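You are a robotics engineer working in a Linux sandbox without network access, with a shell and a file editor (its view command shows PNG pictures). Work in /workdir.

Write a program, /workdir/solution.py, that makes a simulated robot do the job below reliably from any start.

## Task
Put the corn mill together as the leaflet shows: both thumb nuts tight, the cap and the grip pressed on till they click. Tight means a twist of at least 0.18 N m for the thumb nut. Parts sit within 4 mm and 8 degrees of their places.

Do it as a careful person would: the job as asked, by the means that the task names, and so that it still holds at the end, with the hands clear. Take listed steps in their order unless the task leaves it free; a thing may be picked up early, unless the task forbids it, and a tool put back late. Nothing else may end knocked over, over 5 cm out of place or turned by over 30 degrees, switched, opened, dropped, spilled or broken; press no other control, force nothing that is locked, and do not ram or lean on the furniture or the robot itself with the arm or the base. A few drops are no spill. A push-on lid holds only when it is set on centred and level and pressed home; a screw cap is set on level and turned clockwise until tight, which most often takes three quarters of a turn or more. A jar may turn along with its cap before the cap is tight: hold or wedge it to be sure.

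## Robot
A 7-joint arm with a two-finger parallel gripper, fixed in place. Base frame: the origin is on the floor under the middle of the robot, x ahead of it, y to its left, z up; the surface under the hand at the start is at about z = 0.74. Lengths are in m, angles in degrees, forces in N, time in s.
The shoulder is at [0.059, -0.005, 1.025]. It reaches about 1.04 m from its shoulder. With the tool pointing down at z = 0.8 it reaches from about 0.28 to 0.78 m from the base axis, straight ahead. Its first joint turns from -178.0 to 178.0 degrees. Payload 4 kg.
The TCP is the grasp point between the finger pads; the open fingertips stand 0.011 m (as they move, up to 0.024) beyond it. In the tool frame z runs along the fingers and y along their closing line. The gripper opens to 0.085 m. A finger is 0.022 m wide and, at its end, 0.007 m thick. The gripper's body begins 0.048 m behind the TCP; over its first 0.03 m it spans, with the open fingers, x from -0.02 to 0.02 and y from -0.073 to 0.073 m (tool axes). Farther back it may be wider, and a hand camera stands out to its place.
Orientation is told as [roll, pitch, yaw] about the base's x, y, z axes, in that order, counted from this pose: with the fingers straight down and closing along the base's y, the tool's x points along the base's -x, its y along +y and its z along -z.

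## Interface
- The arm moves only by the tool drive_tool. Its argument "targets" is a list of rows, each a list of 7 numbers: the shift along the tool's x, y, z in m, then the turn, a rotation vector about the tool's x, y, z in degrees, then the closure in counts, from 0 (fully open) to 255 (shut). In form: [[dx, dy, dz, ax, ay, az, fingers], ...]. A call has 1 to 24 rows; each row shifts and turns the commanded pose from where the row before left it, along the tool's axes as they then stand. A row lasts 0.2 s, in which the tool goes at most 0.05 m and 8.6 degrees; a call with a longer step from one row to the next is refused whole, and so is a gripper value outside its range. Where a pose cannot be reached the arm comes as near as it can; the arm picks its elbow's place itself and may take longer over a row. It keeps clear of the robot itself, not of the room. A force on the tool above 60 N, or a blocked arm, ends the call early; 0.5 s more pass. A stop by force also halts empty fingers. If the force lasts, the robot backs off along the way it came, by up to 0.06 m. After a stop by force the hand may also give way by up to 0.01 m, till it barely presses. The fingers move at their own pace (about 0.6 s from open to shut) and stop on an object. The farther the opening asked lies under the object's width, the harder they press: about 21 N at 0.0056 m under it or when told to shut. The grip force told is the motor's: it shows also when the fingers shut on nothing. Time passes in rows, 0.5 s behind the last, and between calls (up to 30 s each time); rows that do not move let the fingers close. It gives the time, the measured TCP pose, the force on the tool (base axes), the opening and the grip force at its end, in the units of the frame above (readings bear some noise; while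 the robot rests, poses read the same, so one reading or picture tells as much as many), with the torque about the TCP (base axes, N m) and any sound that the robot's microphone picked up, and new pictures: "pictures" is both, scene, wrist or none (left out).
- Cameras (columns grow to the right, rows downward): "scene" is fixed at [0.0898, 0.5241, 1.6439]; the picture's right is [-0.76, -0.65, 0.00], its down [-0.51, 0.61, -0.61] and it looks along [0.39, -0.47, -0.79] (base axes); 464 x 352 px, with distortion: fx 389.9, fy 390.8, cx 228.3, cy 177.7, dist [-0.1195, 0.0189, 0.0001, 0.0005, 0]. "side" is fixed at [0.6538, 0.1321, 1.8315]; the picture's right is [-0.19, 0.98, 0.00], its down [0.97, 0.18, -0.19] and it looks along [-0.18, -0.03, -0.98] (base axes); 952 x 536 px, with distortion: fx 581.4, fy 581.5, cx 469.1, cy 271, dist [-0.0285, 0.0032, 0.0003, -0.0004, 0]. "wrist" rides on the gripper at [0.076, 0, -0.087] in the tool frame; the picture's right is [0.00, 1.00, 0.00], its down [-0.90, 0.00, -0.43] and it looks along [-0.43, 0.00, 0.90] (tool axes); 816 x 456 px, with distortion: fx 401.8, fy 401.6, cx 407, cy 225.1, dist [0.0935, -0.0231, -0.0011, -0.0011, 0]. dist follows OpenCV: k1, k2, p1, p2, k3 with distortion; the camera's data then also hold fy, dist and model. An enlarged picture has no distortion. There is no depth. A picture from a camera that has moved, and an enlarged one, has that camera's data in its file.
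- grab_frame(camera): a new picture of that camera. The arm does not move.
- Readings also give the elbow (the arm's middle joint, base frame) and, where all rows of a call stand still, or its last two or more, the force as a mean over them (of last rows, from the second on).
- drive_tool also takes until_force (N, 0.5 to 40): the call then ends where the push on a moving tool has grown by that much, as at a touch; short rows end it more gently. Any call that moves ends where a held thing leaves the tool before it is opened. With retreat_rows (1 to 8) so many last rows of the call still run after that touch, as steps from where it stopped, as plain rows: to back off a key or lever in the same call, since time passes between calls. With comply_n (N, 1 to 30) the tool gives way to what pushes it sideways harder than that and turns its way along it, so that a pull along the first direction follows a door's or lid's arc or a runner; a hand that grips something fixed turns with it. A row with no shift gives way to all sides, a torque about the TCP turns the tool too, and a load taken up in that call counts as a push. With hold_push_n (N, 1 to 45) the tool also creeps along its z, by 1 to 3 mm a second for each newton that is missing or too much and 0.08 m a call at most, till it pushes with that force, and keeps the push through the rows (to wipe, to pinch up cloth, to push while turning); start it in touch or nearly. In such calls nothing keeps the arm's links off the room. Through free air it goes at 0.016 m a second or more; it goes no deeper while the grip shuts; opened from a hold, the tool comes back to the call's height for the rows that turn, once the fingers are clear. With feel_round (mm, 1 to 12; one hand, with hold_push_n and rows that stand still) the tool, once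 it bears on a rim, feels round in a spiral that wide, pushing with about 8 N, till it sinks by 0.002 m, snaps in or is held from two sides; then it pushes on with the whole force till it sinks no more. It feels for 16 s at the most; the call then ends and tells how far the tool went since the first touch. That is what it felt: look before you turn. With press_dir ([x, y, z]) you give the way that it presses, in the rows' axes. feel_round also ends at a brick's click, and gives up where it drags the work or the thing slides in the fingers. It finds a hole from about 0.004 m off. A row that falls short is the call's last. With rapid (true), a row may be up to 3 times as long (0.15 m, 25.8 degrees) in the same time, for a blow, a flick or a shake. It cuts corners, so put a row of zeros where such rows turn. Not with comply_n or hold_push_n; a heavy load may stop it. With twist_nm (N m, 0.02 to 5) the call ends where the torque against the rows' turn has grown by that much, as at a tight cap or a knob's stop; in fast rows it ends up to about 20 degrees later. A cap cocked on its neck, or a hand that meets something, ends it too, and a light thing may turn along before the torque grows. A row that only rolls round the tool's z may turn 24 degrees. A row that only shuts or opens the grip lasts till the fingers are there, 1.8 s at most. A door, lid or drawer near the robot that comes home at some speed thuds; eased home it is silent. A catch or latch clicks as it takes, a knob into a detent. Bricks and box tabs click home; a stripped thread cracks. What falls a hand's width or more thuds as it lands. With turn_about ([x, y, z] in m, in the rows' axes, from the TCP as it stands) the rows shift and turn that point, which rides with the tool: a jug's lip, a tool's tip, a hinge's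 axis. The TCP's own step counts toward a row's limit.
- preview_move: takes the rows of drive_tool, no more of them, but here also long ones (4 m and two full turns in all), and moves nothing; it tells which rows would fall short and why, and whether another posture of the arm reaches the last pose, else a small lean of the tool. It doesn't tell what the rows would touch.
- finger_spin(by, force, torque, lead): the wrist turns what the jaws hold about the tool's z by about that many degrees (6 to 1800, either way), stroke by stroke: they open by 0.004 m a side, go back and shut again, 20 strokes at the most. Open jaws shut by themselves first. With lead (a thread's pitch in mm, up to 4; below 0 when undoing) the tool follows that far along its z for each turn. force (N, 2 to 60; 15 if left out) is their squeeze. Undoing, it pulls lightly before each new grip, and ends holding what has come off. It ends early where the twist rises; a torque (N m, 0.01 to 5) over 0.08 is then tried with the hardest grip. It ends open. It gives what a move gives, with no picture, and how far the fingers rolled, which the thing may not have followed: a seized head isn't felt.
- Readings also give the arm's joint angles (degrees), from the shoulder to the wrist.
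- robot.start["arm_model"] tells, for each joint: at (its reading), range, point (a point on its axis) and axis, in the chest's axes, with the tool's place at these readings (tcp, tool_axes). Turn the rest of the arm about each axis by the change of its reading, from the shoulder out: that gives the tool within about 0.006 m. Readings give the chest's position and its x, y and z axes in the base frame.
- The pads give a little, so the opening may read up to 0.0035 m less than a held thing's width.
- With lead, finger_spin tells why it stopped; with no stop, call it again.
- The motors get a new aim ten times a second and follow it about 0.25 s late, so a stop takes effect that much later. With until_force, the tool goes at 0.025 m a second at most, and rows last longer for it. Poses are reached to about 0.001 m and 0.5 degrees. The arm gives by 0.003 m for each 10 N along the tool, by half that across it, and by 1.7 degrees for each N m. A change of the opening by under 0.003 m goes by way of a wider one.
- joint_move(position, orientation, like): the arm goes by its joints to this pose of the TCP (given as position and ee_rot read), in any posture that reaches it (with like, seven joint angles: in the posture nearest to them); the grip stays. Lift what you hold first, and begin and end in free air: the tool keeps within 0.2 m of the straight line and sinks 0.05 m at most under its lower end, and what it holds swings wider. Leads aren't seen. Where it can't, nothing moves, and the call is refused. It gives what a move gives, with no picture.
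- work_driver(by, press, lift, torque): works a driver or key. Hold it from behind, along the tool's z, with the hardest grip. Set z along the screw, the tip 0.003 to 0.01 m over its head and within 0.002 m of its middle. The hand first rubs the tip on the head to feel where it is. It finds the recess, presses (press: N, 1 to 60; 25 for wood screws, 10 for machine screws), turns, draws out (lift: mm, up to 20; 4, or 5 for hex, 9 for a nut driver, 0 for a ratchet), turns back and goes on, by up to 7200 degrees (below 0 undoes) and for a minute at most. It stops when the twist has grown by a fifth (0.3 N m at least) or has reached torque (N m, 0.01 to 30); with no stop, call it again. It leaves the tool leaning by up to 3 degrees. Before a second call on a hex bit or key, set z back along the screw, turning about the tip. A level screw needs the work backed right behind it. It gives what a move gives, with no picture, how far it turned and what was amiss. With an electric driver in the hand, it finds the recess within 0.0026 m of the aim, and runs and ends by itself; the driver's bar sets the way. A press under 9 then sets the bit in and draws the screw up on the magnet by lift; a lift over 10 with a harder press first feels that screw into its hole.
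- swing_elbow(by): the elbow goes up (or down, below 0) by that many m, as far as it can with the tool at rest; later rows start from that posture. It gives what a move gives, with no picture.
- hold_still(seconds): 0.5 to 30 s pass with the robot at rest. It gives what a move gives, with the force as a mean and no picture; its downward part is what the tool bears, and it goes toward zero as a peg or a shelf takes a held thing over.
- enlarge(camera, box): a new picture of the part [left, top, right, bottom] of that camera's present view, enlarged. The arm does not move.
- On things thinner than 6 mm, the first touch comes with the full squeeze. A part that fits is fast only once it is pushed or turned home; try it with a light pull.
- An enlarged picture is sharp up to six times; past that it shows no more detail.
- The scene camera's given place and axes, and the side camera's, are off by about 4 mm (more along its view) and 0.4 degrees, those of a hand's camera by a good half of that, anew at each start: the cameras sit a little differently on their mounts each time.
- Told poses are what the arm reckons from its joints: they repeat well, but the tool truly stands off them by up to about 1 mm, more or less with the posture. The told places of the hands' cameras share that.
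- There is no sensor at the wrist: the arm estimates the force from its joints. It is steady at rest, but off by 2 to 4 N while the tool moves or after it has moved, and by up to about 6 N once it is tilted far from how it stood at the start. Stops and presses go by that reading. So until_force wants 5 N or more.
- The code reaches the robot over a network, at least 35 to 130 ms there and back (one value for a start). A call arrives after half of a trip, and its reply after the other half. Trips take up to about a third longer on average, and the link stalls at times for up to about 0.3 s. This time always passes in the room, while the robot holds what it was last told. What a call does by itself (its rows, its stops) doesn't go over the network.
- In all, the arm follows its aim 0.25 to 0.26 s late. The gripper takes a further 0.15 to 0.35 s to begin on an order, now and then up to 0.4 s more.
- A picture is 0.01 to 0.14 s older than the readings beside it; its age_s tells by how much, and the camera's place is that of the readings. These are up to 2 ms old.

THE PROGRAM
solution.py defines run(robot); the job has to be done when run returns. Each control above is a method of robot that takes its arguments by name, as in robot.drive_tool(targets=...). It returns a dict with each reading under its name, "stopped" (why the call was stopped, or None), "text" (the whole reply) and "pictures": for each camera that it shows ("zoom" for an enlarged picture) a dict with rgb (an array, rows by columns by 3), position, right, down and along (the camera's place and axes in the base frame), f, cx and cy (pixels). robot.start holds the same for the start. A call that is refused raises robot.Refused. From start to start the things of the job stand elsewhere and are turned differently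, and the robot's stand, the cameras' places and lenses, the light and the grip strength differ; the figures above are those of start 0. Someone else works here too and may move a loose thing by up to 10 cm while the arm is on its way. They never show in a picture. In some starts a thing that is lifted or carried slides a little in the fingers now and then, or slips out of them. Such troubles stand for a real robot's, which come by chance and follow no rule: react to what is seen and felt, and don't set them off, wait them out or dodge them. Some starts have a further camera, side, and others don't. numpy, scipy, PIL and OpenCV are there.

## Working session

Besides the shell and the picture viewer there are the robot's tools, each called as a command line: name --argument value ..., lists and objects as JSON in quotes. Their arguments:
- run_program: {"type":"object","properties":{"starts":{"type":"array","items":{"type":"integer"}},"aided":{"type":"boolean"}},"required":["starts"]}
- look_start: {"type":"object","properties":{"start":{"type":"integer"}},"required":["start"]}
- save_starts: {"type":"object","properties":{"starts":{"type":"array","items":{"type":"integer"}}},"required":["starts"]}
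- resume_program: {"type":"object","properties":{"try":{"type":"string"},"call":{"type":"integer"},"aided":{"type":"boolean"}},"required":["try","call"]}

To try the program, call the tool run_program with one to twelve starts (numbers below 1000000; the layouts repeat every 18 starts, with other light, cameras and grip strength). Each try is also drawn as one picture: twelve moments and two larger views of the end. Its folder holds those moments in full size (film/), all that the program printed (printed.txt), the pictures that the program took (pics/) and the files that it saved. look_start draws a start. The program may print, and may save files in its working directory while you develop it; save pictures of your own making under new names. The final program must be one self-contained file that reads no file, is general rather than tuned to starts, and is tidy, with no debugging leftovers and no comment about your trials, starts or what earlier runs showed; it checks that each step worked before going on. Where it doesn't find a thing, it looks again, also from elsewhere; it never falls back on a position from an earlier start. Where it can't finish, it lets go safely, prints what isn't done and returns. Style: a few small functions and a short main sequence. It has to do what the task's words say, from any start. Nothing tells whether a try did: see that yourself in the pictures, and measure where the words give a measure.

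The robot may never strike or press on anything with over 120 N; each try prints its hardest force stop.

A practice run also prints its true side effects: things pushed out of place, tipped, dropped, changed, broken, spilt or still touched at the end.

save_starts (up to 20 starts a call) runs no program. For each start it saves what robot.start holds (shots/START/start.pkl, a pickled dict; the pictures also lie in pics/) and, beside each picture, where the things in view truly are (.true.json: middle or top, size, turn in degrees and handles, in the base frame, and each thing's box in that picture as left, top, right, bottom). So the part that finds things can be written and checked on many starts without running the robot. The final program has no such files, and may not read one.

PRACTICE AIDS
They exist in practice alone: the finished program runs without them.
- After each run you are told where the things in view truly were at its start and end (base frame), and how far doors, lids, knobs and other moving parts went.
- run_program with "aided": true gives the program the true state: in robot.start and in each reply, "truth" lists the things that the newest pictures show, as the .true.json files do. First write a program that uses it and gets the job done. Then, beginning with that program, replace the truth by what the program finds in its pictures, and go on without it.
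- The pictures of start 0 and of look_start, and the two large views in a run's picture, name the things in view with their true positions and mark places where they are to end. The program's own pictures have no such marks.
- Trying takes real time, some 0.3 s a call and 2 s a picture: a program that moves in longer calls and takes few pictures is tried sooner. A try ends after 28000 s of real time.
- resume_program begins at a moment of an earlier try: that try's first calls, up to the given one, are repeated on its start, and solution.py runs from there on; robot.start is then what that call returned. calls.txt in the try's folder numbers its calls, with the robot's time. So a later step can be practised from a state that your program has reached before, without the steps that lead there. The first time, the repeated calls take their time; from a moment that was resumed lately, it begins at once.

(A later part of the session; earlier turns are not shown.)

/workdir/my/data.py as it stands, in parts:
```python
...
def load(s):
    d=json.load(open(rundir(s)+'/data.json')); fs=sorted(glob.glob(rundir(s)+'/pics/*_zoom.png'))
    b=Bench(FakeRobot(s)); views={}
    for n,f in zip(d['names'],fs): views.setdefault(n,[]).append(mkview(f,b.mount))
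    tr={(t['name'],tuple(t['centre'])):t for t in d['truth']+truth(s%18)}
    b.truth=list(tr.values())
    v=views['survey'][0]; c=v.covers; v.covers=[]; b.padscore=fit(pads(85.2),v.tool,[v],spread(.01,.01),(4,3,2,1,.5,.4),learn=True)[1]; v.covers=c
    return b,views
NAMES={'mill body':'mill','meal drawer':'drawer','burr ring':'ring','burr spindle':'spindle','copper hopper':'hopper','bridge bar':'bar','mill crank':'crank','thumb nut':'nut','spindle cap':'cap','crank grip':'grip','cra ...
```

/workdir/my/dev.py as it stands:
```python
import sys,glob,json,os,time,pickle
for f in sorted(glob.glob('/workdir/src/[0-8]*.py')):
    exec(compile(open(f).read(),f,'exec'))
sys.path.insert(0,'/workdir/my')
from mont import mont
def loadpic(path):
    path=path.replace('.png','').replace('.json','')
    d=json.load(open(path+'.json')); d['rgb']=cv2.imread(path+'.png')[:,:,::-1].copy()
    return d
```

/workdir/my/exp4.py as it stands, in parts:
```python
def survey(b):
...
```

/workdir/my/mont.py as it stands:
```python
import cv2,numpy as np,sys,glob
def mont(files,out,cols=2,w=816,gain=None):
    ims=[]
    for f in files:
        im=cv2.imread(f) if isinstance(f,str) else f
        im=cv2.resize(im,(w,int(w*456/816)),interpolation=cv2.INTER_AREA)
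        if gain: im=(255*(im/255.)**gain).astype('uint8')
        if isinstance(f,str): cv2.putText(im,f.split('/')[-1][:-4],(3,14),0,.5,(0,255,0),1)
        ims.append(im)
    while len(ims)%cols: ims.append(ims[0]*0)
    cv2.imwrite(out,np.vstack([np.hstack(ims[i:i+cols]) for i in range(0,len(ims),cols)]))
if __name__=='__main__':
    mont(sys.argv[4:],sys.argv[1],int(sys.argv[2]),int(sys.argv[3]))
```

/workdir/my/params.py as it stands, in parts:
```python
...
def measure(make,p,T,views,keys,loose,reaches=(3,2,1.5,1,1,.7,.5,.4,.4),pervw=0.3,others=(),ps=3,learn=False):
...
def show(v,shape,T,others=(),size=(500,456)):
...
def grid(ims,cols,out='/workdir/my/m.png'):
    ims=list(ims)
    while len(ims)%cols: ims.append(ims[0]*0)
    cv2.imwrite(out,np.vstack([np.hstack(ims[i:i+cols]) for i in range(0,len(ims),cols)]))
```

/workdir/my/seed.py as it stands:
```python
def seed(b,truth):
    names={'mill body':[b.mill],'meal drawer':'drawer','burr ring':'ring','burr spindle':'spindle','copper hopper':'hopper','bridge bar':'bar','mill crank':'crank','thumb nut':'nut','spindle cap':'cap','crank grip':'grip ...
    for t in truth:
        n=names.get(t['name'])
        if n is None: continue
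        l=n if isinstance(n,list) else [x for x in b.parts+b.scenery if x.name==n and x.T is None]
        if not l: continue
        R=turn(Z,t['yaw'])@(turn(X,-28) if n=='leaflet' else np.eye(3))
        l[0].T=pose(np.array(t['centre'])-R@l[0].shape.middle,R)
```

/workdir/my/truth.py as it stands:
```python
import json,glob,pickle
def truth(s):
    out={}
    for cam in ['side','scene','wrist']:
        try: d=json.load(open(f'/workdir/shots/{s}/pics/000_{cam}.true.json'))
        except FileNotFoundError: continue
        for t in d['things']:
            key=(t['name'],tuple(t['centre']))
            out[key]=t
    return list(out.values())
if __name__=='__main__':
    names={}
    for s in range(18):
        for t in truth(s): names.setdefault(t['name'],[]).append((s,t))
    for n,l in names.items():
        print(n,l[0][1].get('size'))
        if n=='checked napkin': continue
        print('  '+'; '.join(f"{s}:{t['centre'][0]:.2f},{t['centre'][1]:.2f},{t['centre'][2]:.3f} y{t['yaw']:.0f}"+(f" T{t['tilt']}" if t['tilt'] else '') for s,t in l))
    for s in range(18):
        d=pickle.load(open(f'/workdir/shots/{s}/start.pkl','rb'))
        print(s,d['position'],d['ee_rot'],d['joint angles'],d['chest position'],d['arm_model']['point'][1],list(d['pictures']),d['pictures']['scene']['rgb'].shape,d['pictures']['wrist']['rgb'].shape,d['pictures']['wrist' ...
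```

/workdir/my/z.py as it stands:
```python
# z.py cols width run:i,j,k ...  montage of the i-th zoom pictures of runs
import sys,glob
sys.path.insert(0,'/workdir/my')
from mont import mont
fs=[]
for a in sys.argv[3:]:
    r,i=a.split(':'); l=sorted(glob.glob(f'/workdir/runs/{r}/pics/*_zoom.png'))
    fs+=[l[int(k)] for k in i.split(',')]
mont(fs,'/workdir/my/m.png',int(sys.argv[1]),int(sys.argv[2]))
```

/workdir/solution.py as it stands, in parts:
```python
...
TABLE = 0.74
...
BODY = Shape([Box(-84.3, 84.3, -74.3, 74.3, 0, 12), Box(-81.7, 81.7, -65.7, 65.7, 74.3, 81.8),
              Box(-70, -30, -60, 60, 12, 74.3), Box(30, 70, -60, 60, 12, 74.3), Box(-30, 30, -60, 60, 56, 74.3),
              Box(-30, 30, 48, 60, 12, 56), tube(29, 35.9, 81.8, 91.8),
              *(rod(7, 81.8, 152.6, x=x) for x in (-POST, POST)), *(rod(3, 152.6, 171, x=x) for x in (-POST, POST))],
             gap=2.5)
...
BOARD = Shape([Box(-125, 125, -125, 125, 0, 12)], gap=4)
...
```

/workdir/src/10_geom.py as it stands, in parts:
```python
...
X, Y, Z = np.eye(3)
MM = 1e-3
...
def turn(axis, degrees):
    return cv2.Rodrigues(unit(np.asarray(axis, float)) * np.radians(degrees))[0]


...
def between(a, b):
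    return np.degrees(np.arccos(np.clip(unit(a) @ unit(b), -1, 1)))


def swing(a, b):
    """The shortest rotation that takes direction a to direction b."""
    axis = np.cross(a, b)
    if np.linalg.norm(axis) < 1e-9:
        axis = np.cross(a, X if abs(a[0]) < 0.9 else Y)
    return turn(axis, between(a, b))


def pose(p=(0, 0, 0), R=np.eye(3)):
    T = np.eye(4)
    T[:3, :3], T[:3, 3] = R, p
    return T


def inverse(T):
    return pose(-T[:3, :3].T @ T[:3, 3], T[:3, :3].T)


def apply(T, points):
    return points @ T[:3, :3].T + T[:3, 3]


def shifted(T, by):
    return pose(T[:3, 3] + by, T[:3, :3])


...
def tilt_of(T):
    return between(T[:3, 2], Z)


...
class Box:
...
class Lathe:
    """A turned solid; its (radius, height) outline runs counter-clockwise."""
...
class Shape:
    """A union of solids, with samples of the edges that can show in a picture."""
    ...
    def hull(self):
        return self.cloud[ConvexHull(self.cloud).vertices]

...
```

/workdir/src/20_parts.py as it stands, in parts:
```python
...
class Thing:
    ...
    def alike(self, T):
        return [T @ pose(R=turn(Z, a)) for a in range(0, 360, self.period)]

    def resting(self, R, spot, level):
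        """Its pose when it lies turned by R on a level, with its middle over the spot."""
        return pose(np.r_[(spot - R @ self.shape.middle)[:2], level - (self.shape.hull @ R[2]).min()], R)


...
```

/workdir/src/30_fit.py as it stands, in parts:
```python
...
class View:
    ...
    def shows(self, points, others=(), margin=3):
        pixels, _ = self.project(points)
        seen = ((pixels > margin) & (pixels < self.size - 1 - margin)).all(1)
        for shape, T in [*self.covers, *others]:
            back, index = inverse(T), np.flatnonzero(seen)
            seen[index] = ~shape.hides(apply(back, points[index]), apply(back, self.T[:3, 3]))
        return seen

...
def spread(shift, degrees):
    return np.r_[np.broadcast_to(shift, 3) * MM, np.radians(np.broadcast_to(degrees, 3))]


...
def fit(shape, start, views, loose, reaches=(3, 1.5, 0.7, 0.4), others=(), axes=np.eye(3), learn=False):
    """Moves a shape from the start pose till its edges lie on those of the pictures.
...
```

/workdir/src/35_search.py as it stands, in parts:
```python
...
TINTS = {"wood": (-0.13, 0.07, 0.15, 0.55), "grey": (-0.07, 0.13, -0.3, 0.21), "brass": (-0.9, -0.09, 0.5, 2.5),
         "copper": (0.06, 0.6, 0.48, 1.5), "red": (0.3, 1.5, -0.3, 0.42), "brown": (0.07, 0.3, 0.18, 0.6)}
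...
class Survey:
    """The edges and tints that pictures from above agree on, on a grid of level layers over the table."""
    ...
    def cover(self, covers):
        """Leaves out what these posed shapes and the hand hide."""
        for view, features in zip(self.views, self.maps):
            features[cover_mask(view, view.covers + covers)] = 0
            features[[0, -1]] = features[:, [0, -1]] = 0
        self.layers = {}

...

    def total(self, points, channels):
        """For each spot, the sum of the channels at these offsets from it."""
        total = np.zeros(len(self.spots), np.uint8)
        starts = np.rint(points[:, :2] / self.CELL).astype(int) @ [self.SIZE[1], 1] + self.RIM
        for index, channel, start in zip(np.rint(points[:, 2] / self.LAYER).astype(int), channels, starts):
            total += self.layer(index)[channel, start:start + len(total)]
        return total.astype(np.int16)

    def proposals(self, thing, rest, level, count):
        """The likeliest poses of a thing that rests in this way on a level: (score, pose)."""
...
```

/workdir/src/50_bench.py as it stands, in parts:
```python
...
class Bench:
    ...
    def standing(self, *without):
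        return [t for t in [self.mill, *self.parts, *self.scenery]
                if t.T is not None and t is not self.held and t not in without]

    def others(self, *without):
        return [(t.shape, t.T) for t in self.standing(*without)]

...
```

View /workdir/my/m.png

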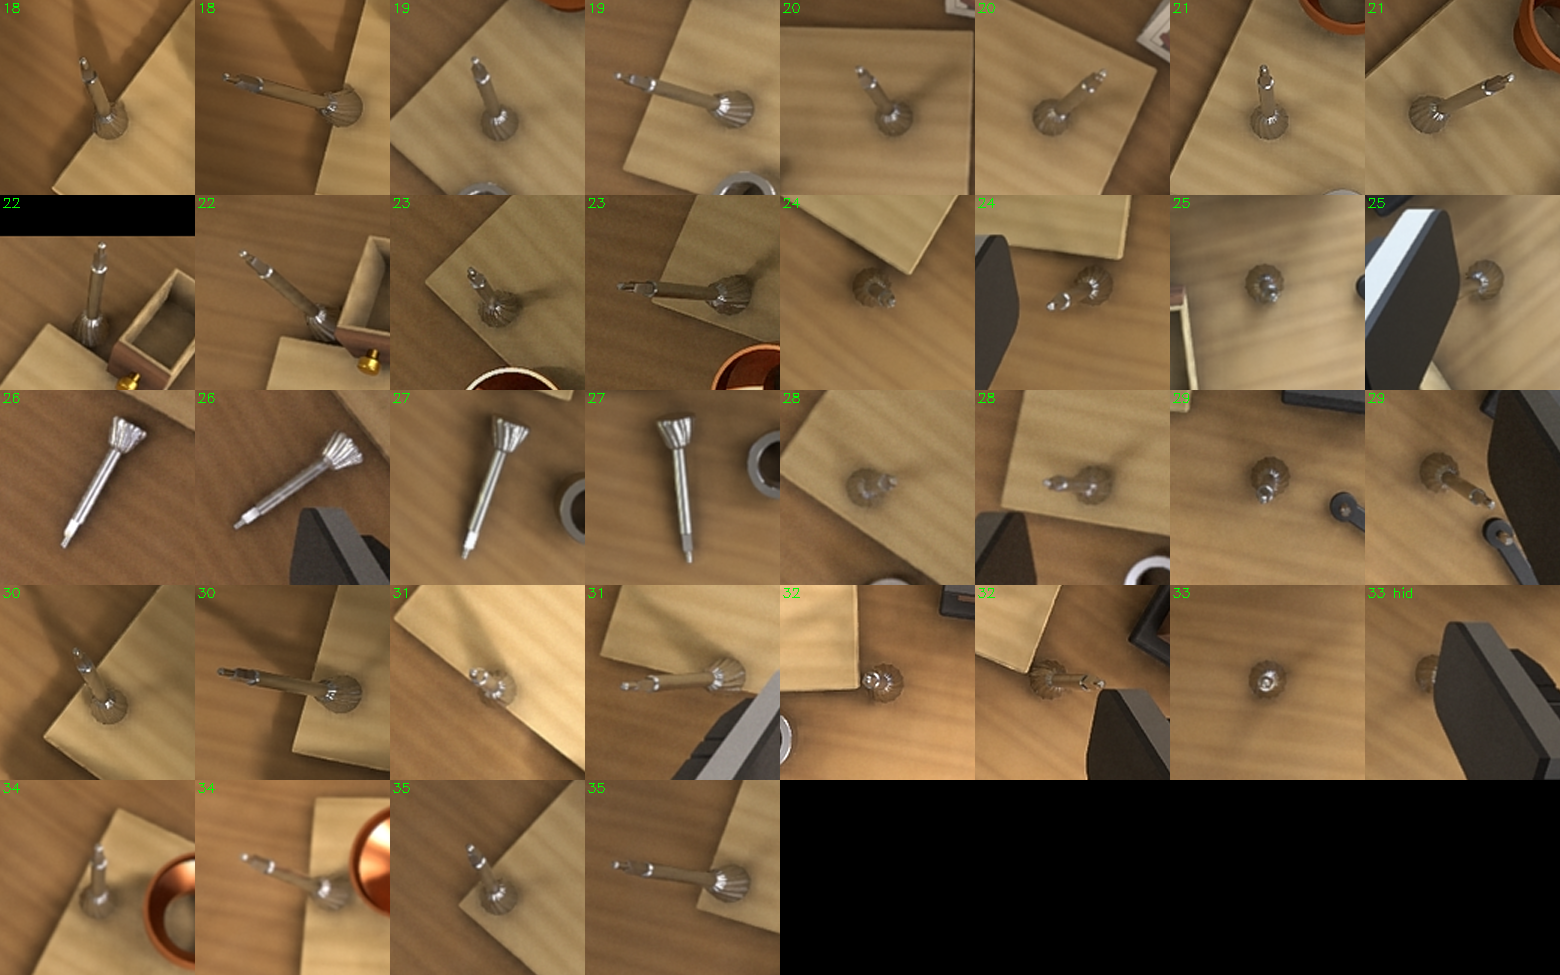

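```bash
cd /workdir && python3 - <<'E'
import re
p='src/35_search.py'; s=open(p).read()
s=s.replace('''    def total(self, points, channels):''','''    def cloth(self):
        """The shape and pose of a mound that takes in the checked napkin, or None."""
        layer = self.layer(4)[:, self.RIM:-self.RIM].reshape(-1, *self.SIZE).astype(np.float32) / 5
        edges, red = (cv2.blur(layer[k], (9, 9)) for k in (8, 9 + list(TINTS).index("red")))
        checked = cv2.morphologyEx(np.uint8((edges > 0.4) & (red > 0.08)), cv2.MORPH_OPEN, np.ones((13, 13)))
        count, labels, stats, _ = cv2.connectedComponentsWithStats(checked)
        if count > 1:
            spots = self.spots[labels.ravel() == 1 + stats[1:, cv2.CC_STAT_AREA].argmax()]
            middle, size, yaw = cv2.minAreaRect(np.float32(spots))
            x, y = np.array(size) / 2 / MM
            mound = Shape([Box(-x - 8, x + 8, -y - 8, y + 8, 0, 30), Box(-x + 10, x - 10, -y + 10, y - 10, 0, 80)])
            return mound, pose([*middle, TABLE], turn(Z, yaw))
        return None

    def total(self, points, channels):''')
open(p,'w').write(s)
E
cat > src/55_look.py <<'E'
# ---------------------------------------------------------------- finding things

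FLAT = spread([4, 4, 0.2], [0.05, 0.05, 3])
FREE = spread([4, 4, 3], [7, 7, 4])


def level_under(bench, points):
    level = np.full(len(points), TABLE)
    for board in bench.boards:
        if board.T is not None:
            level[(np.abs(apply(inverse(board.T), points)[:, :2]) < BOARD.high[:2]).all(1)] = TABLE + BOARD.high[2]
    return level


def settled(bench, thing, T):
    """The pose raised or lowered till the thing touches the table or a board."""
    points = apply(T, thing.shape.cloud)
    return shifted(T, Z * (level_under(bench, points) - points[:, 2]).max())


def leanings(bench, thing, T):
    """The poses in which a thing near T may lean on the edge of a board."""
    found, middle = [], apply(T, thing.shape.middle)
    for board in (b for b in bench.boards if b.T is not None):
        for side in board.alike(board.T):
            out, along, _ = apply(inverse(side), apply(T, thing.shape.hull)).T - BOARD.high[:, None] * X[:, None]
            if out.min() < 8 * MM and out.max() > -4 * MM and np.abs(along).min() < BOARD.high[1]:
                for angle in (6, 15, 24) if thing.shape.radius > 0.04 else (15, 30, 45):
                    leaned = pose(middle, turn(side[:3, 1], angle)) @ shifted(T, -middle)
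                    found.append(settled(bench, thing, leaned))
    return found


def showing(views, thing, T):
    return [v for v in views if v.shows(apply(T, thing.shape.hull[::5])).mean() > 0.4]


def candidates(bench, survey, thing):
    """Where the survey suggests that a thing is: (score, pose), the best first."""
    loose, found = thing in bench.parts, []
    for rest, level in itertools.product(range(len(thing.rests)), (0, BOARD.high[2]) if loose else (0,)):
        for score, T in survey.proposals(thing, rest, TABLE + level, 8):
            middle = apply(T, thing.shape.middle)
            if loose:
                around = middle + 0.012 * np.array([X, Y, -X, -Y])
                score -= 0.1 * (rest > 0) + 2 * max(np.linalg.norm(middle - bench.mill.middle) - 0.5, 0)
                score -= 0.15 * (np.abs(level_under(bench, around) - TABLE - level).min() > MM)
            found.append((score, T))
    found.sort(key=lambda c: -c[0])
    checked = []
    for score, T in [c for c in found[:6] if c[0] > found[0][0] - 0.3]:
        views = sorted(showing(survey.views, thing, T), key=lambda v: np.linalg.norm(v.T[:3, 3] - T[:3, 3]))[:3]
        if views:
            T, matched = fit(thing.shape, T, views, FLAT, (4, 2, 1), bench.others(thing, *bench.boards))
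            checked.append((score + matched, T))
    return sorted(checked, key=lambda c: -c[0])
E
cat > my/d2.py <<'E'
exec(open('/workdir/my/data.py').read())
for s in map(int,sys.argv[1:]):
    b,views=load(s); t0=time.process_time(); sv=Survey(views['survey']); out=f'{s}'
    P={p.name:p for p in b.parts}; nuts=[p for p in b.parts if p.name=='nut']
    for p in [b.leaflet,b.mill,'cloth',*b.boards,*[P[n] for n in 'hopper bar drawer crank ring grip'.split()],*nuts,P['cap'],P['spindle']]:
        if p=='cloth':
            c=sv.cloth(); out+=' cloth '+(str((c[0].high[:2]*2).round(2)) if c else 'NONE')
            if c: sv.cover([c])
            continue
        c=candidates(b,sv,p)
        tr=[np.array(t['centre']) for t in b.truth if NAMES.get(t['name'])==p.name]
        err=lambda T: min([np.linalg.norm((apply(T,p.shape.middle)-t)[:2]) for t in tr],default=0)
        good=max([x[0] for x in c if err(x[1])<(.03 if p is b.leaflet else .012)],default=0); bad=max([x[0] for x in c if err(x[1])>p.shape.radius*.7],default=0)
        out+=f" {p.name} {good:.2f}|{bad:.2f}"+('!!' if not c or err(c[0][1])>(.03 if p is b.leaflet else .012) and p.name!='board' else '')
        if c:
            p.T=c[0][1]
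            if p not in b.boards: sv.cover([(p.shape,p.T)])
            elif p is b.boards[0]:
                pass
    print(out,f'{time.process_time()-t0:.1f}s',flush=True)
E
python3 - <<'E'
p='/workdir/src/55_look.py'; s=open(p).read()
s=s.replace('''            found.append((score, T))
    found.sort''','''            if all(np.linalg.norm(t.middle - middle) > 0.2 for t in bench.standing(thing) if t.name == "board" == thing.name):
                found.append((score, T))
    found.sort''')
open(p,'w').write(s)
E
export OMP_NUM_THREADS=1 OPENBLAS_NUM_THREADS=1; (python3 my/d2.py 18 19 20 21 22 23 24 25 26 > my/o1.txt 2>&1 &  python3 my/d2.py 27 28 29 30 31 32 33 34 35 > my/o2.txt 2>&1; wait); cat my/o1.txt my/o2.txt
```

```text
18 leaflet 1.64|0.00 mill 1.43|0.66 cloth [0.17 0.19] board 1.66|0.00 board 1.65|0.00 hopper 1.63|0.00 bar 2.12|0.00 drawer 1.49|0.00 crank 1.88|0.00 ring 1.92|0.00 grip 1.33|0.93 nut 1.86|1.15 nut 1.64|1.15 cap 1.79|0.00 spindle 1.08|0.85 18.4s
19 leaflet 1.54|0.00 mill 1.37|0.60 cloth [0.16 0.19] board 1.48|0.00 board 1.24|0.00 hopper 1.60|0.00 bar 1.78|0.00 drawer 1.19|0.65 crank 1.26|0.00 ring 1.69|0.00 grip 1.60|0.00 nut 1.90|1.13 nut 1.80|1.13 cap 1.56|0.00 spindle 1.24|0.81 19.0s
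20 leaflet 1.65|0.00 mill 1.40|0.63 cloth [0.16 0.18] board 1.56|0.00 board 1.40|0.00 hopper 1.04|0.00 bar 1.64|0.00 drawer 1.29|0.00 crank 1.73|0.00 ring 1.80|0.00 grip 1.26|0.90 nut 1.66|0.00 nut 1.63|0.00 cap 1.27|0.88 spindle 1.18|0.91 20.0s
21 leaflet 1.62|0.00 mill 1.43|0.69 cloth [0.19 0.18] board 1.39|0.84 board 1.35|0.84 hopper 1.71|0.00 bar 1.88|1.19 drawer 1.38|0.00 crank 1.90|0.00 ring 1.58|1.04 grip 1.70|1.16 nut 1.84|1.21 nut 0.00|1.21!! cap 0.00|0.98!! spindle 1.10|0.76 19.4s
22 leaflet 1.69|0.00 mill 1.42|0.66 cloth [0.17 0.19] board 1.62|0.00 board 1.51|0.00 hopper 1.27|0.00 bar 1.87|0.00 drawer 1.12|0.00 crank 1.87|0.00 ring 1.78|0.00 grip 1.68|0.00 nut 1.76|1.18 nut 1.37|1.18 cap 1.60|0.00 spindle 1.04|0.84 18.8s
23 leaflet 1.49|0.00 mill 1.30|0.72 cloth [0.17 0.2 ] board 1.58|1.31 board 0.00|1.31 hopper 1.38|0.00 bar 1.44|0.00 drawer 1.33|0.00 crank 1.82|1.26 ring 1.82|0.00 grip 1.65|0.00 nut 1.72|1.05 nut 1.70|1.05 cap 1.56|0.00 spindle 1.19|1.09 19.9s
24 leaflet 1.60|0.00 mill 1.37|0.66 cloth [0.16 0.18] board 1.52|1.54 board 1.52|0.00 hopper 1.08|0.00 bar 1.90|0.00 drawer 1.29|0.00 crank 1.53|0.00 ring 1.56|0.86 grip 1.47|0.93 nut 1.65|0.00 nut 1.15|0.97 cap 1.32|0.00 spindle 1.07|0.95 18.8s
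25 leaflet 1.69|0.00 mill 1.45|0.71 cloth [0.15 0.19] board 1.44|0.73 board 1.31|0.79 hopper 1.48|0.00 bar 1.74|1.19 drawer 1.25|0.00 crank 1.50|0.00 ring 1.70|0.00 grip 1.31|0.87 nut 1.56|1.13 nut 1.44|1.13 cap 1.45|0.97 spindle 1.40|0.00 17.6s
26 leaflet 1.67|0.00 mill 1.39|0.67 cloth [0.18 0.2 ] board 1.47|1.34 board 0.00|1.34 hopper 1.58|0.00 bar 1.57|0.00 drawer 1.09|0.71 crank 1.68|1.46 ring 1.78|0.00 grip 1.43|0.85 nut 1.64|1.21 nut 1.53|1.21 cap 1.50|1.06 spindle 1.67|0.00 18.0s
27 leaflet 1.72|0.00 mill 1.46|0.69 cloth [0.17 0.19] board 1.58|1.50 board 0.00|1.50 hopper 1.61|0.00 bar 1.88|0.00 drawer 1.26|0.00 crank 1.84|1.38 ring 1.81|0.00 grip 1.73|0.00 nut 1.76|1.25 nut 1.58|1.25 cap 1.77|0.00 spindle 1.47|0.00 18.7s
28 leaflet 1.62|0.00 mill 1.40|0.67 cloth [0.18 0.18] board 1.36|1.51 board 1.36|0.00 hopper 1.60|0.00 bar 1.77|1.33 drawer 0.98|0.00 crank 1.72|0.00 ring 1.99|0.00 grip 0.88|0.00!! nut 1.14|0.99 nut 1.11|0.99 cap 1.22|0.00 spindle 1.09|0.93 20.3s
29 leaflet 1.68|0.00 mill 1.38|0.63 cloth [0.16 0.18] board 1.56|1.63 board 1.56|0.00 hopper 1.62|0.00 bar 1.87|0.00 drawer 1.30|0.00 crank 1.74|0.00 ring 1.61|0.84 grip 1.61|0.00 nut 1.63|1.21 nut 1.05|1.21!! cap 0.00|0.99!! spindle 1.39|0.93 19.5s
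30 leaflet 1.64|0.00 mill 1.49|0.71 cloth [0.2  0.17] board 1.69|1.36 board 0.00|1.36 hopper 1.64|0.00 bar 1.99|0.00 drawer 1.40|0.00 crank 1.89|0.00 ring 1.75|0.00 grip 1.54|0.00 nut 1.77|1.18 nut 1.71|1.18 cap 1.66|0.00 spindle 1.24|0.79 18.9s
31 leaflet 1.59|0.00 mill 1.39|0.65 cloth [0.21 0.17] board 1.49|1.67 board 1.49|0.00 hopper 0.92|0.55 bar 2.09|0.00 drawer 1.30|0.00 crank 1.65|1.14 ring 1.86|0.00 grip 1.45|0.00 nut 1.67|1.24 nut 1.42|1.24 cap 1.49|0.00 spindle 1.14|1.17!! 20.0s
32 leaflet 1.75|0.00 mill 1.44|0.64 cloth [0.17 0.18] board 1.48|1.52 board 1.48|0.00 hopper 1.18|0.00 bar 2.10|0.00 drawer 1.39|0.70 crank 1.83|0.00 ring 2.02|0.00 grip 1.66|0.00 nut 1.81|1.20 nut 1.77|1.20 cap 1.62|0.00 spindle 1.32|0.00 17.7s
33 leaflet 1.42|0.00 mill 1.23|0.67 cloth [0.19 0.17] board 1.29|1.33 board 1.29|0.00 hopper 1.63|0.00 bar 1.51|1.13 drawer 1.22|0.00 crank 1.67|0.00 ring 1.64|0.00 grip 1.72|0.00 nut 1.83|1.19 nut 1.61|1.22 cap 1.51|0.00 spindle 1.64|0.00 16.7s
34 leaflet 1.62|0.00 mill 1.37|0.64 cloth [0.16 0.17] board 1.68|0.00 board 1.64|0.00 hopper 1.48|0.00 bar 1.75|0.00 drawer 1.26|0.00 crank 1.67|0.00 ring 1.72|0.00 grip 1.32|0.88 nut 1.71|0.00 nut 1.04|0.85 cap 1.02|0.78 spindle 1.03|0.86 17.4s
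35 leaflet 1.56|0.00 mill 1.37|0.66 cloth [0.2  0.17] board 1.65|0.00 board 1.37|0.66 hopper 1.65|0.00 bar 2.02|0.00 drawer 1.36|0.00 crank 1.84|0.00 ring 1.99|0.00 grip 1.34|0.77 nut 1.78|0.00 nut 1.61|1.03 cap 1.56|0.00 spindle 1.16|1.01 18.4s
```

```bash
cd /workdir && cat >> src/55_look.py <<'E'


def guesses(bench, thing, T):
    """The poses in which a thing may lie that was seen from afar at about T."""
    middle = apply(T, thing.shape.middle)
    if thing.shape.radius < 0.04:
        turns = [thing.rests[0]] + [turn(Z, a) @ R for R in thing.rests[1:] for a in range(0, 360, 30)]
    else:
        turns = [T[:3, :3], turn(Z, 180) @ T[:3, :3]][:1 + (thing.period == 360)]
    flat = [settled(bench, thing, thing.resting(R, middle, TABLE)) for R in turns]
    return flat + [T for start in flat[:2 if thing.period == 360 else 1] for T in leanings(bench, thing, start)]


def best_fit(bench, thing, starts, views):
    """The best of the fits from these poses: (score, pose). Things that float or sink into a board score less."""
    def judged(T, matched):
        return matched - 40 * max(abs(settled(bench, thing, T)[2, 3] - T[2, 3]) - 1.5 * MM, 0), T

    others = bench.others(thing, *bench.boards)
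    rough = sorted((judged(*fit(thing.shape, T, views, FREE, (4, 2.5, 1.2), others)) for T in starts), key=lambda c: -c[0])
    score, T = max((judged(*fit(thing.shape, T, views, FREE, (2, 1, 0.6, 0.4), others)) for _, T in rough[:3]),
                   key=lambda c: c[0])
    up = min((R[2] for R in thing.rests), key=lambda up: between(T[:3, :3] @ up, Z))
    if between(T[:3, :3] @ up, Z) < 5 and (up[2] == 1 or thing.period > 90):
        middle = apply(T, thing.shape.middle)
        level = settled(bench, thing, thing.resting(swing(T[:3, :3] @ up, Z) @ T[:3, :3], middle, TABLE))
        level, matched = fit(thing.shape, level, views, FLAT, (1.5, 0.7, 0.4), others)
        if matched > score - 0.04:
            return matched, level
    return score, T
E
cat > my/d3.py <<'E'
exec(open('/workdir/my/data.py').read())
def coarse(s):
    b,views=load(s); f=f'/workdir/my/cache_{s}.pkl'
    P={p.name:p for p in b.parts}; nuts=[p for p in b.parts if p.name=='nut']
    order=[b.leaflet,b.mill,*b.boards,*[P[n] for n in 'hopper bar drawer crank ring grip'.split()],*nuts,P['cap'],P['spindle']]
    if os.path.exists(f):
        Ts,b.mount.T=pickle.load(open(f,'rb'))
        for p,T in zip(order,Ts): p.T=T
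        return b,views
    sv=Survey(views['survey'])
    for p in order:
        c=candidates(b,sv,p)
        tr=[np.array(t['centre']) for t in b.truth if NAMES.get(t['name'])==p.name]
        err=lambda T: min([np.linalg.norm((apply(T,p.shape.middle)-t)[:2]) for t in tr],default=0)
        if p in b.parts: c=[x for x in c if err(x[1])<.02]
        if c:
            p.T=c[0][1]
            if p not in b.boards: sv.cover([(p.shape,p.T)])
        if p is b.mill:
            sv.cover([sv.cloth()]); p.T,sc=fit(BODY,p.T,views['mill']+showing(views['survey'],p,p.T),FLAT,learn=True,others=b.others(p))
    pickle.dump(([p.T for p in order],b.mount.T),open(f,'wb'))
    return b,views
if __name__=='__main__':
  for s in map(int,sys.argv[1:]):
    b,views=coarse(s); t0=time.process_time(); out=f'{s}'
    for p in b.parts:
        if p.T is None: out+=f' {p.name} none'; continue
        t=min([t for t in b.truth if NAMES.get(t['name'])==p.name],key=lambda t:np.linalg.norm(p.middle-t['centre']))
        vs=[v for v in views.get(p.name,[]) if v.shows(p.middle[None])[0]]
        if not vs: out+=f' {p.name} noview'; continue
        sc,T=best_fit(b,p,guesses(b,p,p.T),vs)
        e=(apply(T,p.shape.middle)-t['centre'])/MM; dt=tilt_of(T)-t['tilt']
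        out+=f" {p.name} {sc:.2f}"+(f"(T{t['tilt']})" if t['tilt'] else '')+(f" !e{e.round(1)}" if np.linalg.norm(e)>2.5 else '')+(f" !t{tilt_of(T):.0f}" if abs(dt)>2.5 else '')
        if p.name in('nut','cap'):
            q=[x for x in b.parts if x.name==('cap' if p.name=='nut' else 'nut')][0]; keep=p.T; p.T=None
            out+='/%.2f'%best_fit(b,q,guesses(b,q,shifted(keep,0)),vs)[0]
        p.T=T
    print(out,f'{time.process_time()-t0:.1f}s',flush=True)
E
export OMP_NUM_THREADS=1 OPENBLAS_NUM_THREADS=1; (python3 my/d3.py 18 19 20 21 22 23 24 25 26 > my/o1.txt 2>&1 &  python3 my/d3.py 27 28 29 30 31 32 33 34 35 > my/o2.txt 2>&1; wait); cat my/o1.txt my/o2.txt
```

```text
18 drawer 0.69 ring 0.77 spindle 0.55 hopper 0.93 bar 0.93 nut 0.69 !t5/0.33 nut 0.54(T32)/0.50 crank 0.65 cap 0.87/0.30 grip 0.66(T84) 11.2s
19 drawer 0.65 ring 0.72 spindle 0.58 hopper 0.91 bar 0.92 nut 0.66/0.42 nut 0.71 !t3/0.36 crank 0.67(T12) cap 0.88/0.22 grip 0.76 13.6s
20 drawer 0.70 ring 0.73 spindle 0.53 hopper 0.91(T16) bar 0.90(T22) nut 0.65/0.28 nut 0.71 !t4/0.44 crank 0.74 cap 0.89/0.31 grip 0.84 12.1s
21 drawer 0.62 ring 0.71 spindle 0.59 hopper 0.92 bar 0.92 nut 0.68/0.41 nut none crank 0.70 cap 0.87(T88)/0.44 grip 0.82 7.9s
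22 drawer 0.61(T7) ring 0.77 spindle 0.65 hopper 0.92(T17) bar 0.89 nut 0.67/0.46 nut 0.69/0.33 crank 0.68 cap 0.90/0.27 grip 0.77 11.4s
23 drawer 0.70 ring 0.79 spindle 0.66 hopper 0.91(T12) bar 0.94(T5) nut 0.67/0.39 nut 0.66/0.40 crank 0.78 cap 0.88/0.27 grip 0.78 10.9s
24 drawer 0.53 ring 0.70 spindle 0.48 hopper 0.89(T14) bar 0.95 nut 0.66/0.35 nut 0.61(T48) !t51/0.42 crank 0.75(T12) cap 0.88/0.28 grip 0.85 11.6s
25 drawer 0.60(T8) ring 0.70 spindle 0.56 hopper 0.94 bar 0.88 nut 0.65/0.34 nut 0.64/0.64 crank 0.71(T11) cap 0.91/0.24 grip 0.80 11.1s
26 drawer 0.73 ring 0.77 spindle 0.73(T97) hopper 0.90 bar 0.93(T8) nut 0.68/0.51 nut 0.61/0.52 crank 0.70 cap 0.48 !t89/0.36 grip 0.82 11.1s
27 drawer 0.69 ring 0.71 spindle 0.61(T97) hopper 0.92 bar 0.87 nut 0.63/0.37 nut 0.68/0.56 crank 0.78 cap 0.88/0.30 grip 0.77 10.6s
28 drawer 0.63(T9) ring 0.78 spindle 0.57 hopper 0.92 bar 0.88 nut 0.59(T31) !t34/0.53 nut 0.56(T31)/0.53 crank 0.76 cap 0.83/0.30 grip 0.71(T83) 11.7s
29 drawer 0.57 ring 0.72 spindle 0.64 hopper 0.92 bar 0.84 nut 0.75 !t4/0.40 nut none crank 0.77 cap 0.89/0.30 grip 0.82 6.9s
30 drawer 0.58 ring 0.78 spindle 0.53 hopper 0.92 bar 0.91 nut 0.70/0.44 nut 0.69/0.53 crank 0.78 cap 0.88/0.33 grip 0.80 8.0s
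31 drawer 0.50 ring 0.82 spindle 0.58 hopper 0.86(T21) bar 0.91 nut 0.66/0.38 nut 0.48(T31)/0.61 crank 0.58 cap 0.87/0.25 grip 0.80 9.5s
32 drawer 0.60 ring 0.78 spindle 0.61 hopper 0.91(T12) bar 0.89 nut 0.66/0.44 nut 0.66/0.49 crank 0.71 cap 0.89/0.18 grip 0.86 13.0s
33 drawer 0.65 ring 0.83(T16) spindle 0.51 hopper 0.89 bar 0.90(T8) nut 0.66/0.31 nut 0.62/0.39 crank 0.60 cap 0.84(T86)/0.44 grip 0.78 13.5s
34 drawer 0.55 ring 0.76 spindle 0.46 hopper 0.90 bar 0.85 nut 0.65/0.37 nut 0.66/0.39 crank 0.72 cap 0.85/0.28 grip 0.71 9.3s
35 drawer 0.60 ring 0.79 spindle 0.51 hopper 0.91 bar 0.94 nut 0.64/0.36 nut 0.62/0.53 crank 0.72 cap 0.88/0.26 grip 0.72 11.1s
```

```bash
cd /workdir && cat > my/d4.py <<'E'
import sys; args=sys.argv[1:]; __name__='x'
exec(open('/workdir/my/d3.py').read()); ims=[]
for a in args:
    s,i=map(int,a.split(':')); b,views=coarse(s); p=b.parts[i]
    vs=[v for v in views.get(p.name,[]) if v.shows(p.middle[None])[0]]
    sc,T=best_fit(b,p,guesses(b,p,p.T),vs); print(a,p.name,round(sc,2),round(tilt_of(T)),len(vs))
    for v in vs[:2]:
        ims.append(show(v,p.shape,T,size=(400,360)))
grid(ims,4)
E
rm -f my/m.png; python3 my/d4.py 18:5 18:6 25:6 31:6 26:8 28:5 24:6 26:6
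```

```text
18:5 nut 0.69 5 2
18:6 nut 0.54 30 2
25:6 nut 0.64 0 2
31:6 nut 0.48 30 2
26:8 cap 0.48 89 2
28:5 nut 0.59 34 2
24:6 nut 0.61 51 2
26:6 nut 0.61 0 2
```

View /workdir/my/m.png

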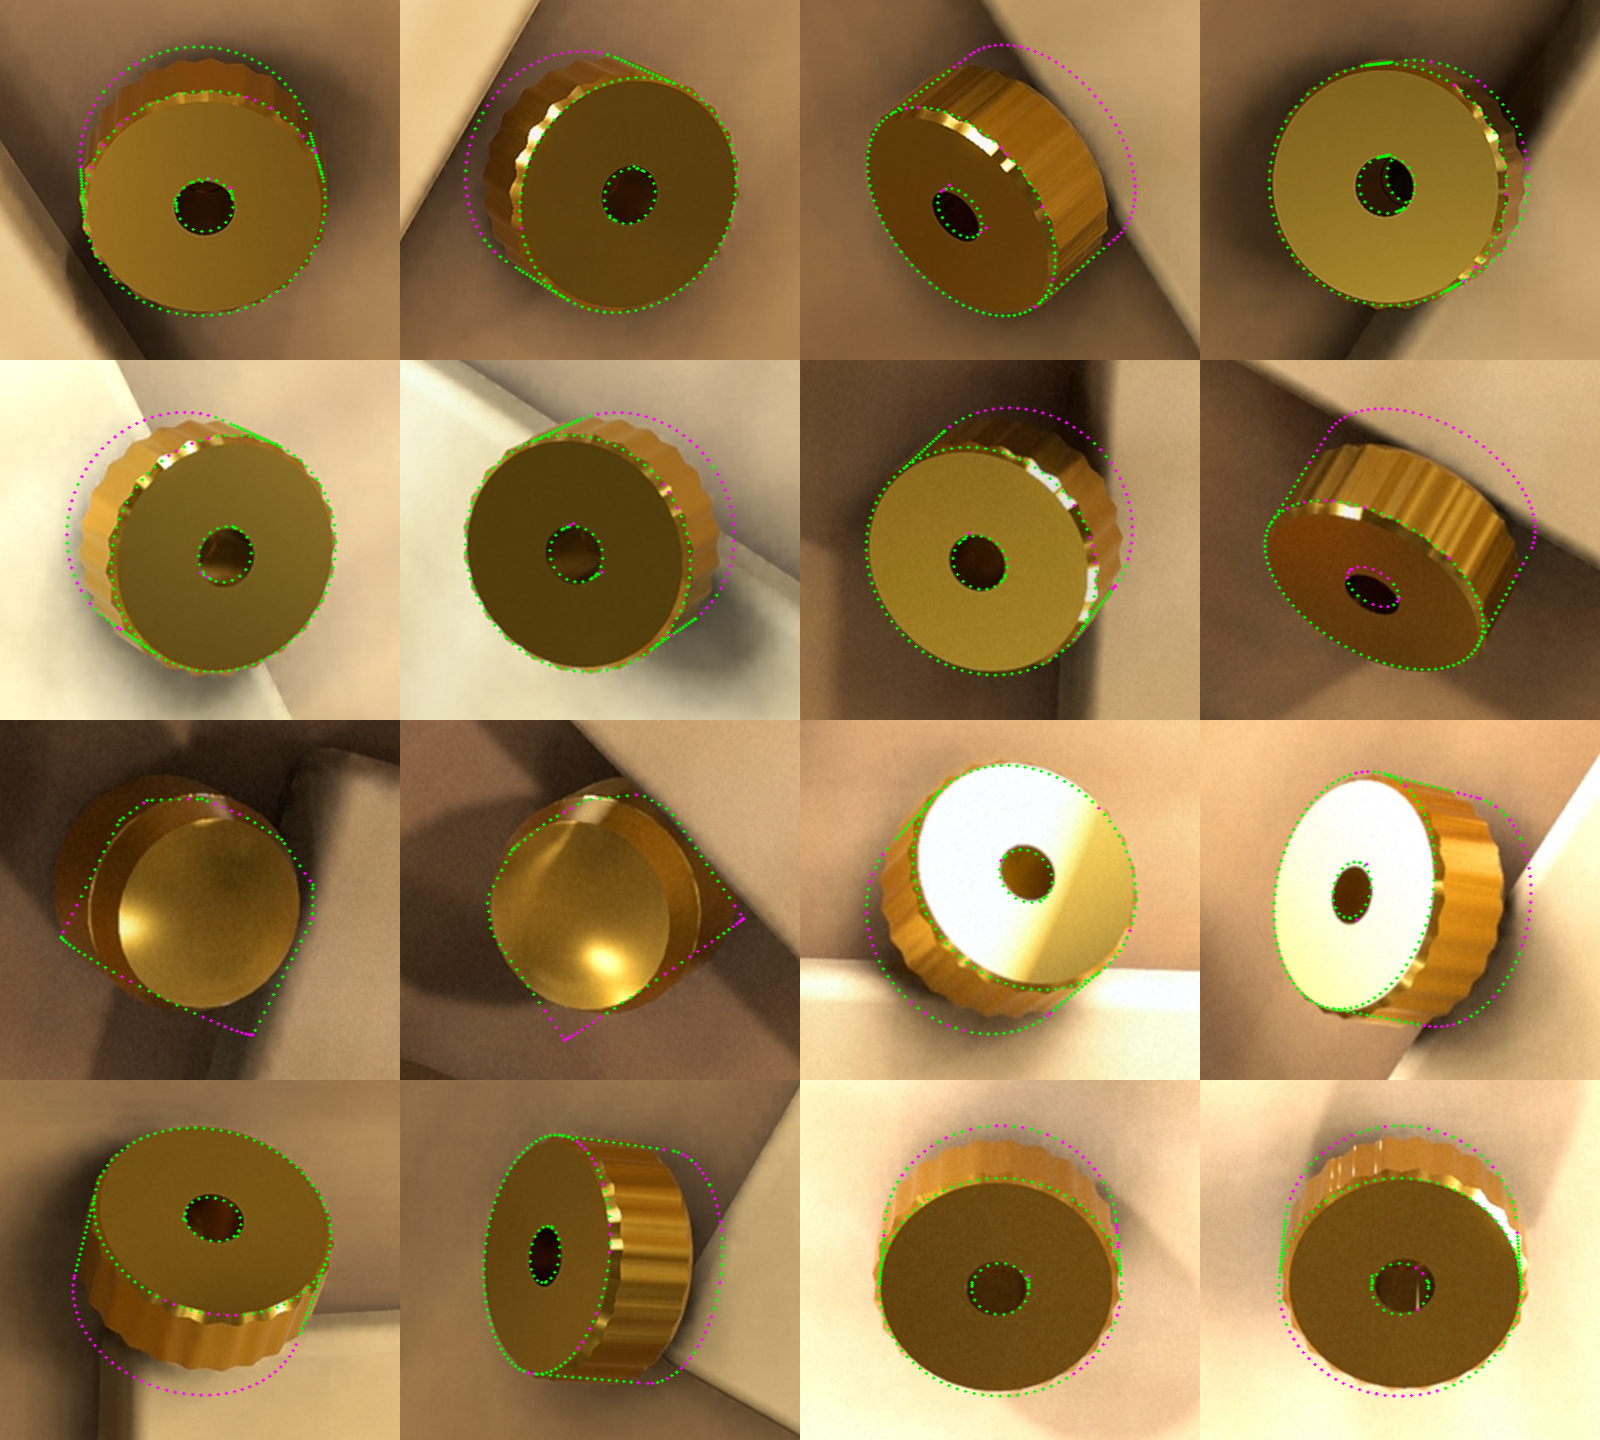

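```bash
cd /workdir && cat > my/d5.py <<'E'
import sys; __name__='x'
exec(open('/workdir/my/d3.py').read()); ims=[]
def nut2(p): return Shape([Lathe([(p['ri'],0),(8,0),(8,p['z0']),(p['r'],p['z0']),(p['r'],p['z1']),(p['rt'],15),(p['ri'],15)])],gap=1)
p0=dict(ri=3.3,z0=4,r=13.6,z1=14,rt=12.8)
for a in '18:5 18:6 25:6 31:6 28:5 24:6 26:6 20:5 30:5'.split():
    s,i=map(int,a.split(':')); b,views=coarse(s); p=b.parts[i]
    vs=[v for v in views.get(p.name,[]) if v.shows(p.middle[None])[0]]
    sc,T=best_fit(b,p,guesses(b,p,p.T),vs)
    q,T,_=measure(nut2,p0,T,vs,list(p0),FREE,reaches=(1.5,1,.7,.5,.4,.3,.3),ps=1)
E
python3 my/d5.py; ls runs/008_start12/pics | head -40
```

```text
score 0.85 ri=3.3(0.2) z0=4.4(0.6) r=13.6(0.1) z1=13.9(0.7) rt=13.1(0.1) T [ 0.4712 -0.2032  0.741 ] -3.4 0.7
score 0.86 ri=3.3(0.2) z0=4.5(0.4) r=13.6(0.1) z1=13.6(0.7) rt=13.1(0.1) T [ 0.5406 -0.0294  0.7445] 0.8 32.1
score 0.86 ri=3.3(0.2) z0=4.2(0.6) r=13.4(0.2) z1=13.8(0.8) rt=13.0(0.1) T [ 0.5348 -0.56    0.7527] 10.0 0.6
score 0.87 ri=3.3(0.2) z0=4.5(0.3) r=13.6(0.2) z1=13.7(0.8) rt=13.1(0.1) T [ 0.5997 -0.0299  0.7443] -0.1 31.7
score 0.90 ri=3.2(0.2) z0=4.4(0.4) r=13.5(0.2) z1=13.9(0.9) rt=13.2(0.1) T [ 0.7495 -0.3013  0.7443] -0.7 31.0
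score 0.85 ri=3.3(0.2) z0=4.6(0.3) r=13.6(0.2) z1=14.1(0.7) rt=13.1(0.2) T [ 0.7442 -0.0949  0.7481] -1.3 48.6
score 0.91 ri=3.3(0.2) z0=4.0(0.6) r=13.5(0.2) z1=13.7(0.8) rt=13.1(0.1) T [ 0.2745 -0.5809  0.7509] -5.3 0.2
score 0.84 ri=3.3(0.1) z0=4.5(0.5) r=13.6(0.1) z1=13.9(0.7) rt=13.2(0.1) T [ 0.4604 -0.2357  0.7405] -2.7 0.7
score 0.88 ri=3.3(0.2) z0=4.3(0.6) r=13.6(0.1) z1=13.9(0.7) rt=13.1(0.1) T [ 0.4591 -0.2038  0.7405] -2.8 0.3
177_side.json
177_side.png
181_zoom.json
181_zoom.png
188_zoom.json
188_zoom.png
191_side.json
191_side.png
194_side.json
194_side.png
197_zoom.json
197_zoom.png
198_zoom.json
198_zoom.png
200_zoom.json
200_zoom.png
201_zoom.json
201_zoom.png
203_zoom.json
203_zoom.png
204_zoom.json
204_zoom.png
206_zoom.json
206_zoom.png
207_zoom.json
207_zoom.png
208_side.json
208_side.png
210_zoom.json
210_zoom.png
222_zoom.json
222_zoom.png
228_zoom.json
228_zoom.png
229_side.json
229_side.png
231_zoom.json
231_zoom.png
241_zoom.json
241_zoom.png
```

```bash
cd /workdir && rm -f my/m.png; python3 my/z.py 2 816 008_start12:1,4,5,8
```

```text
(no output)
```

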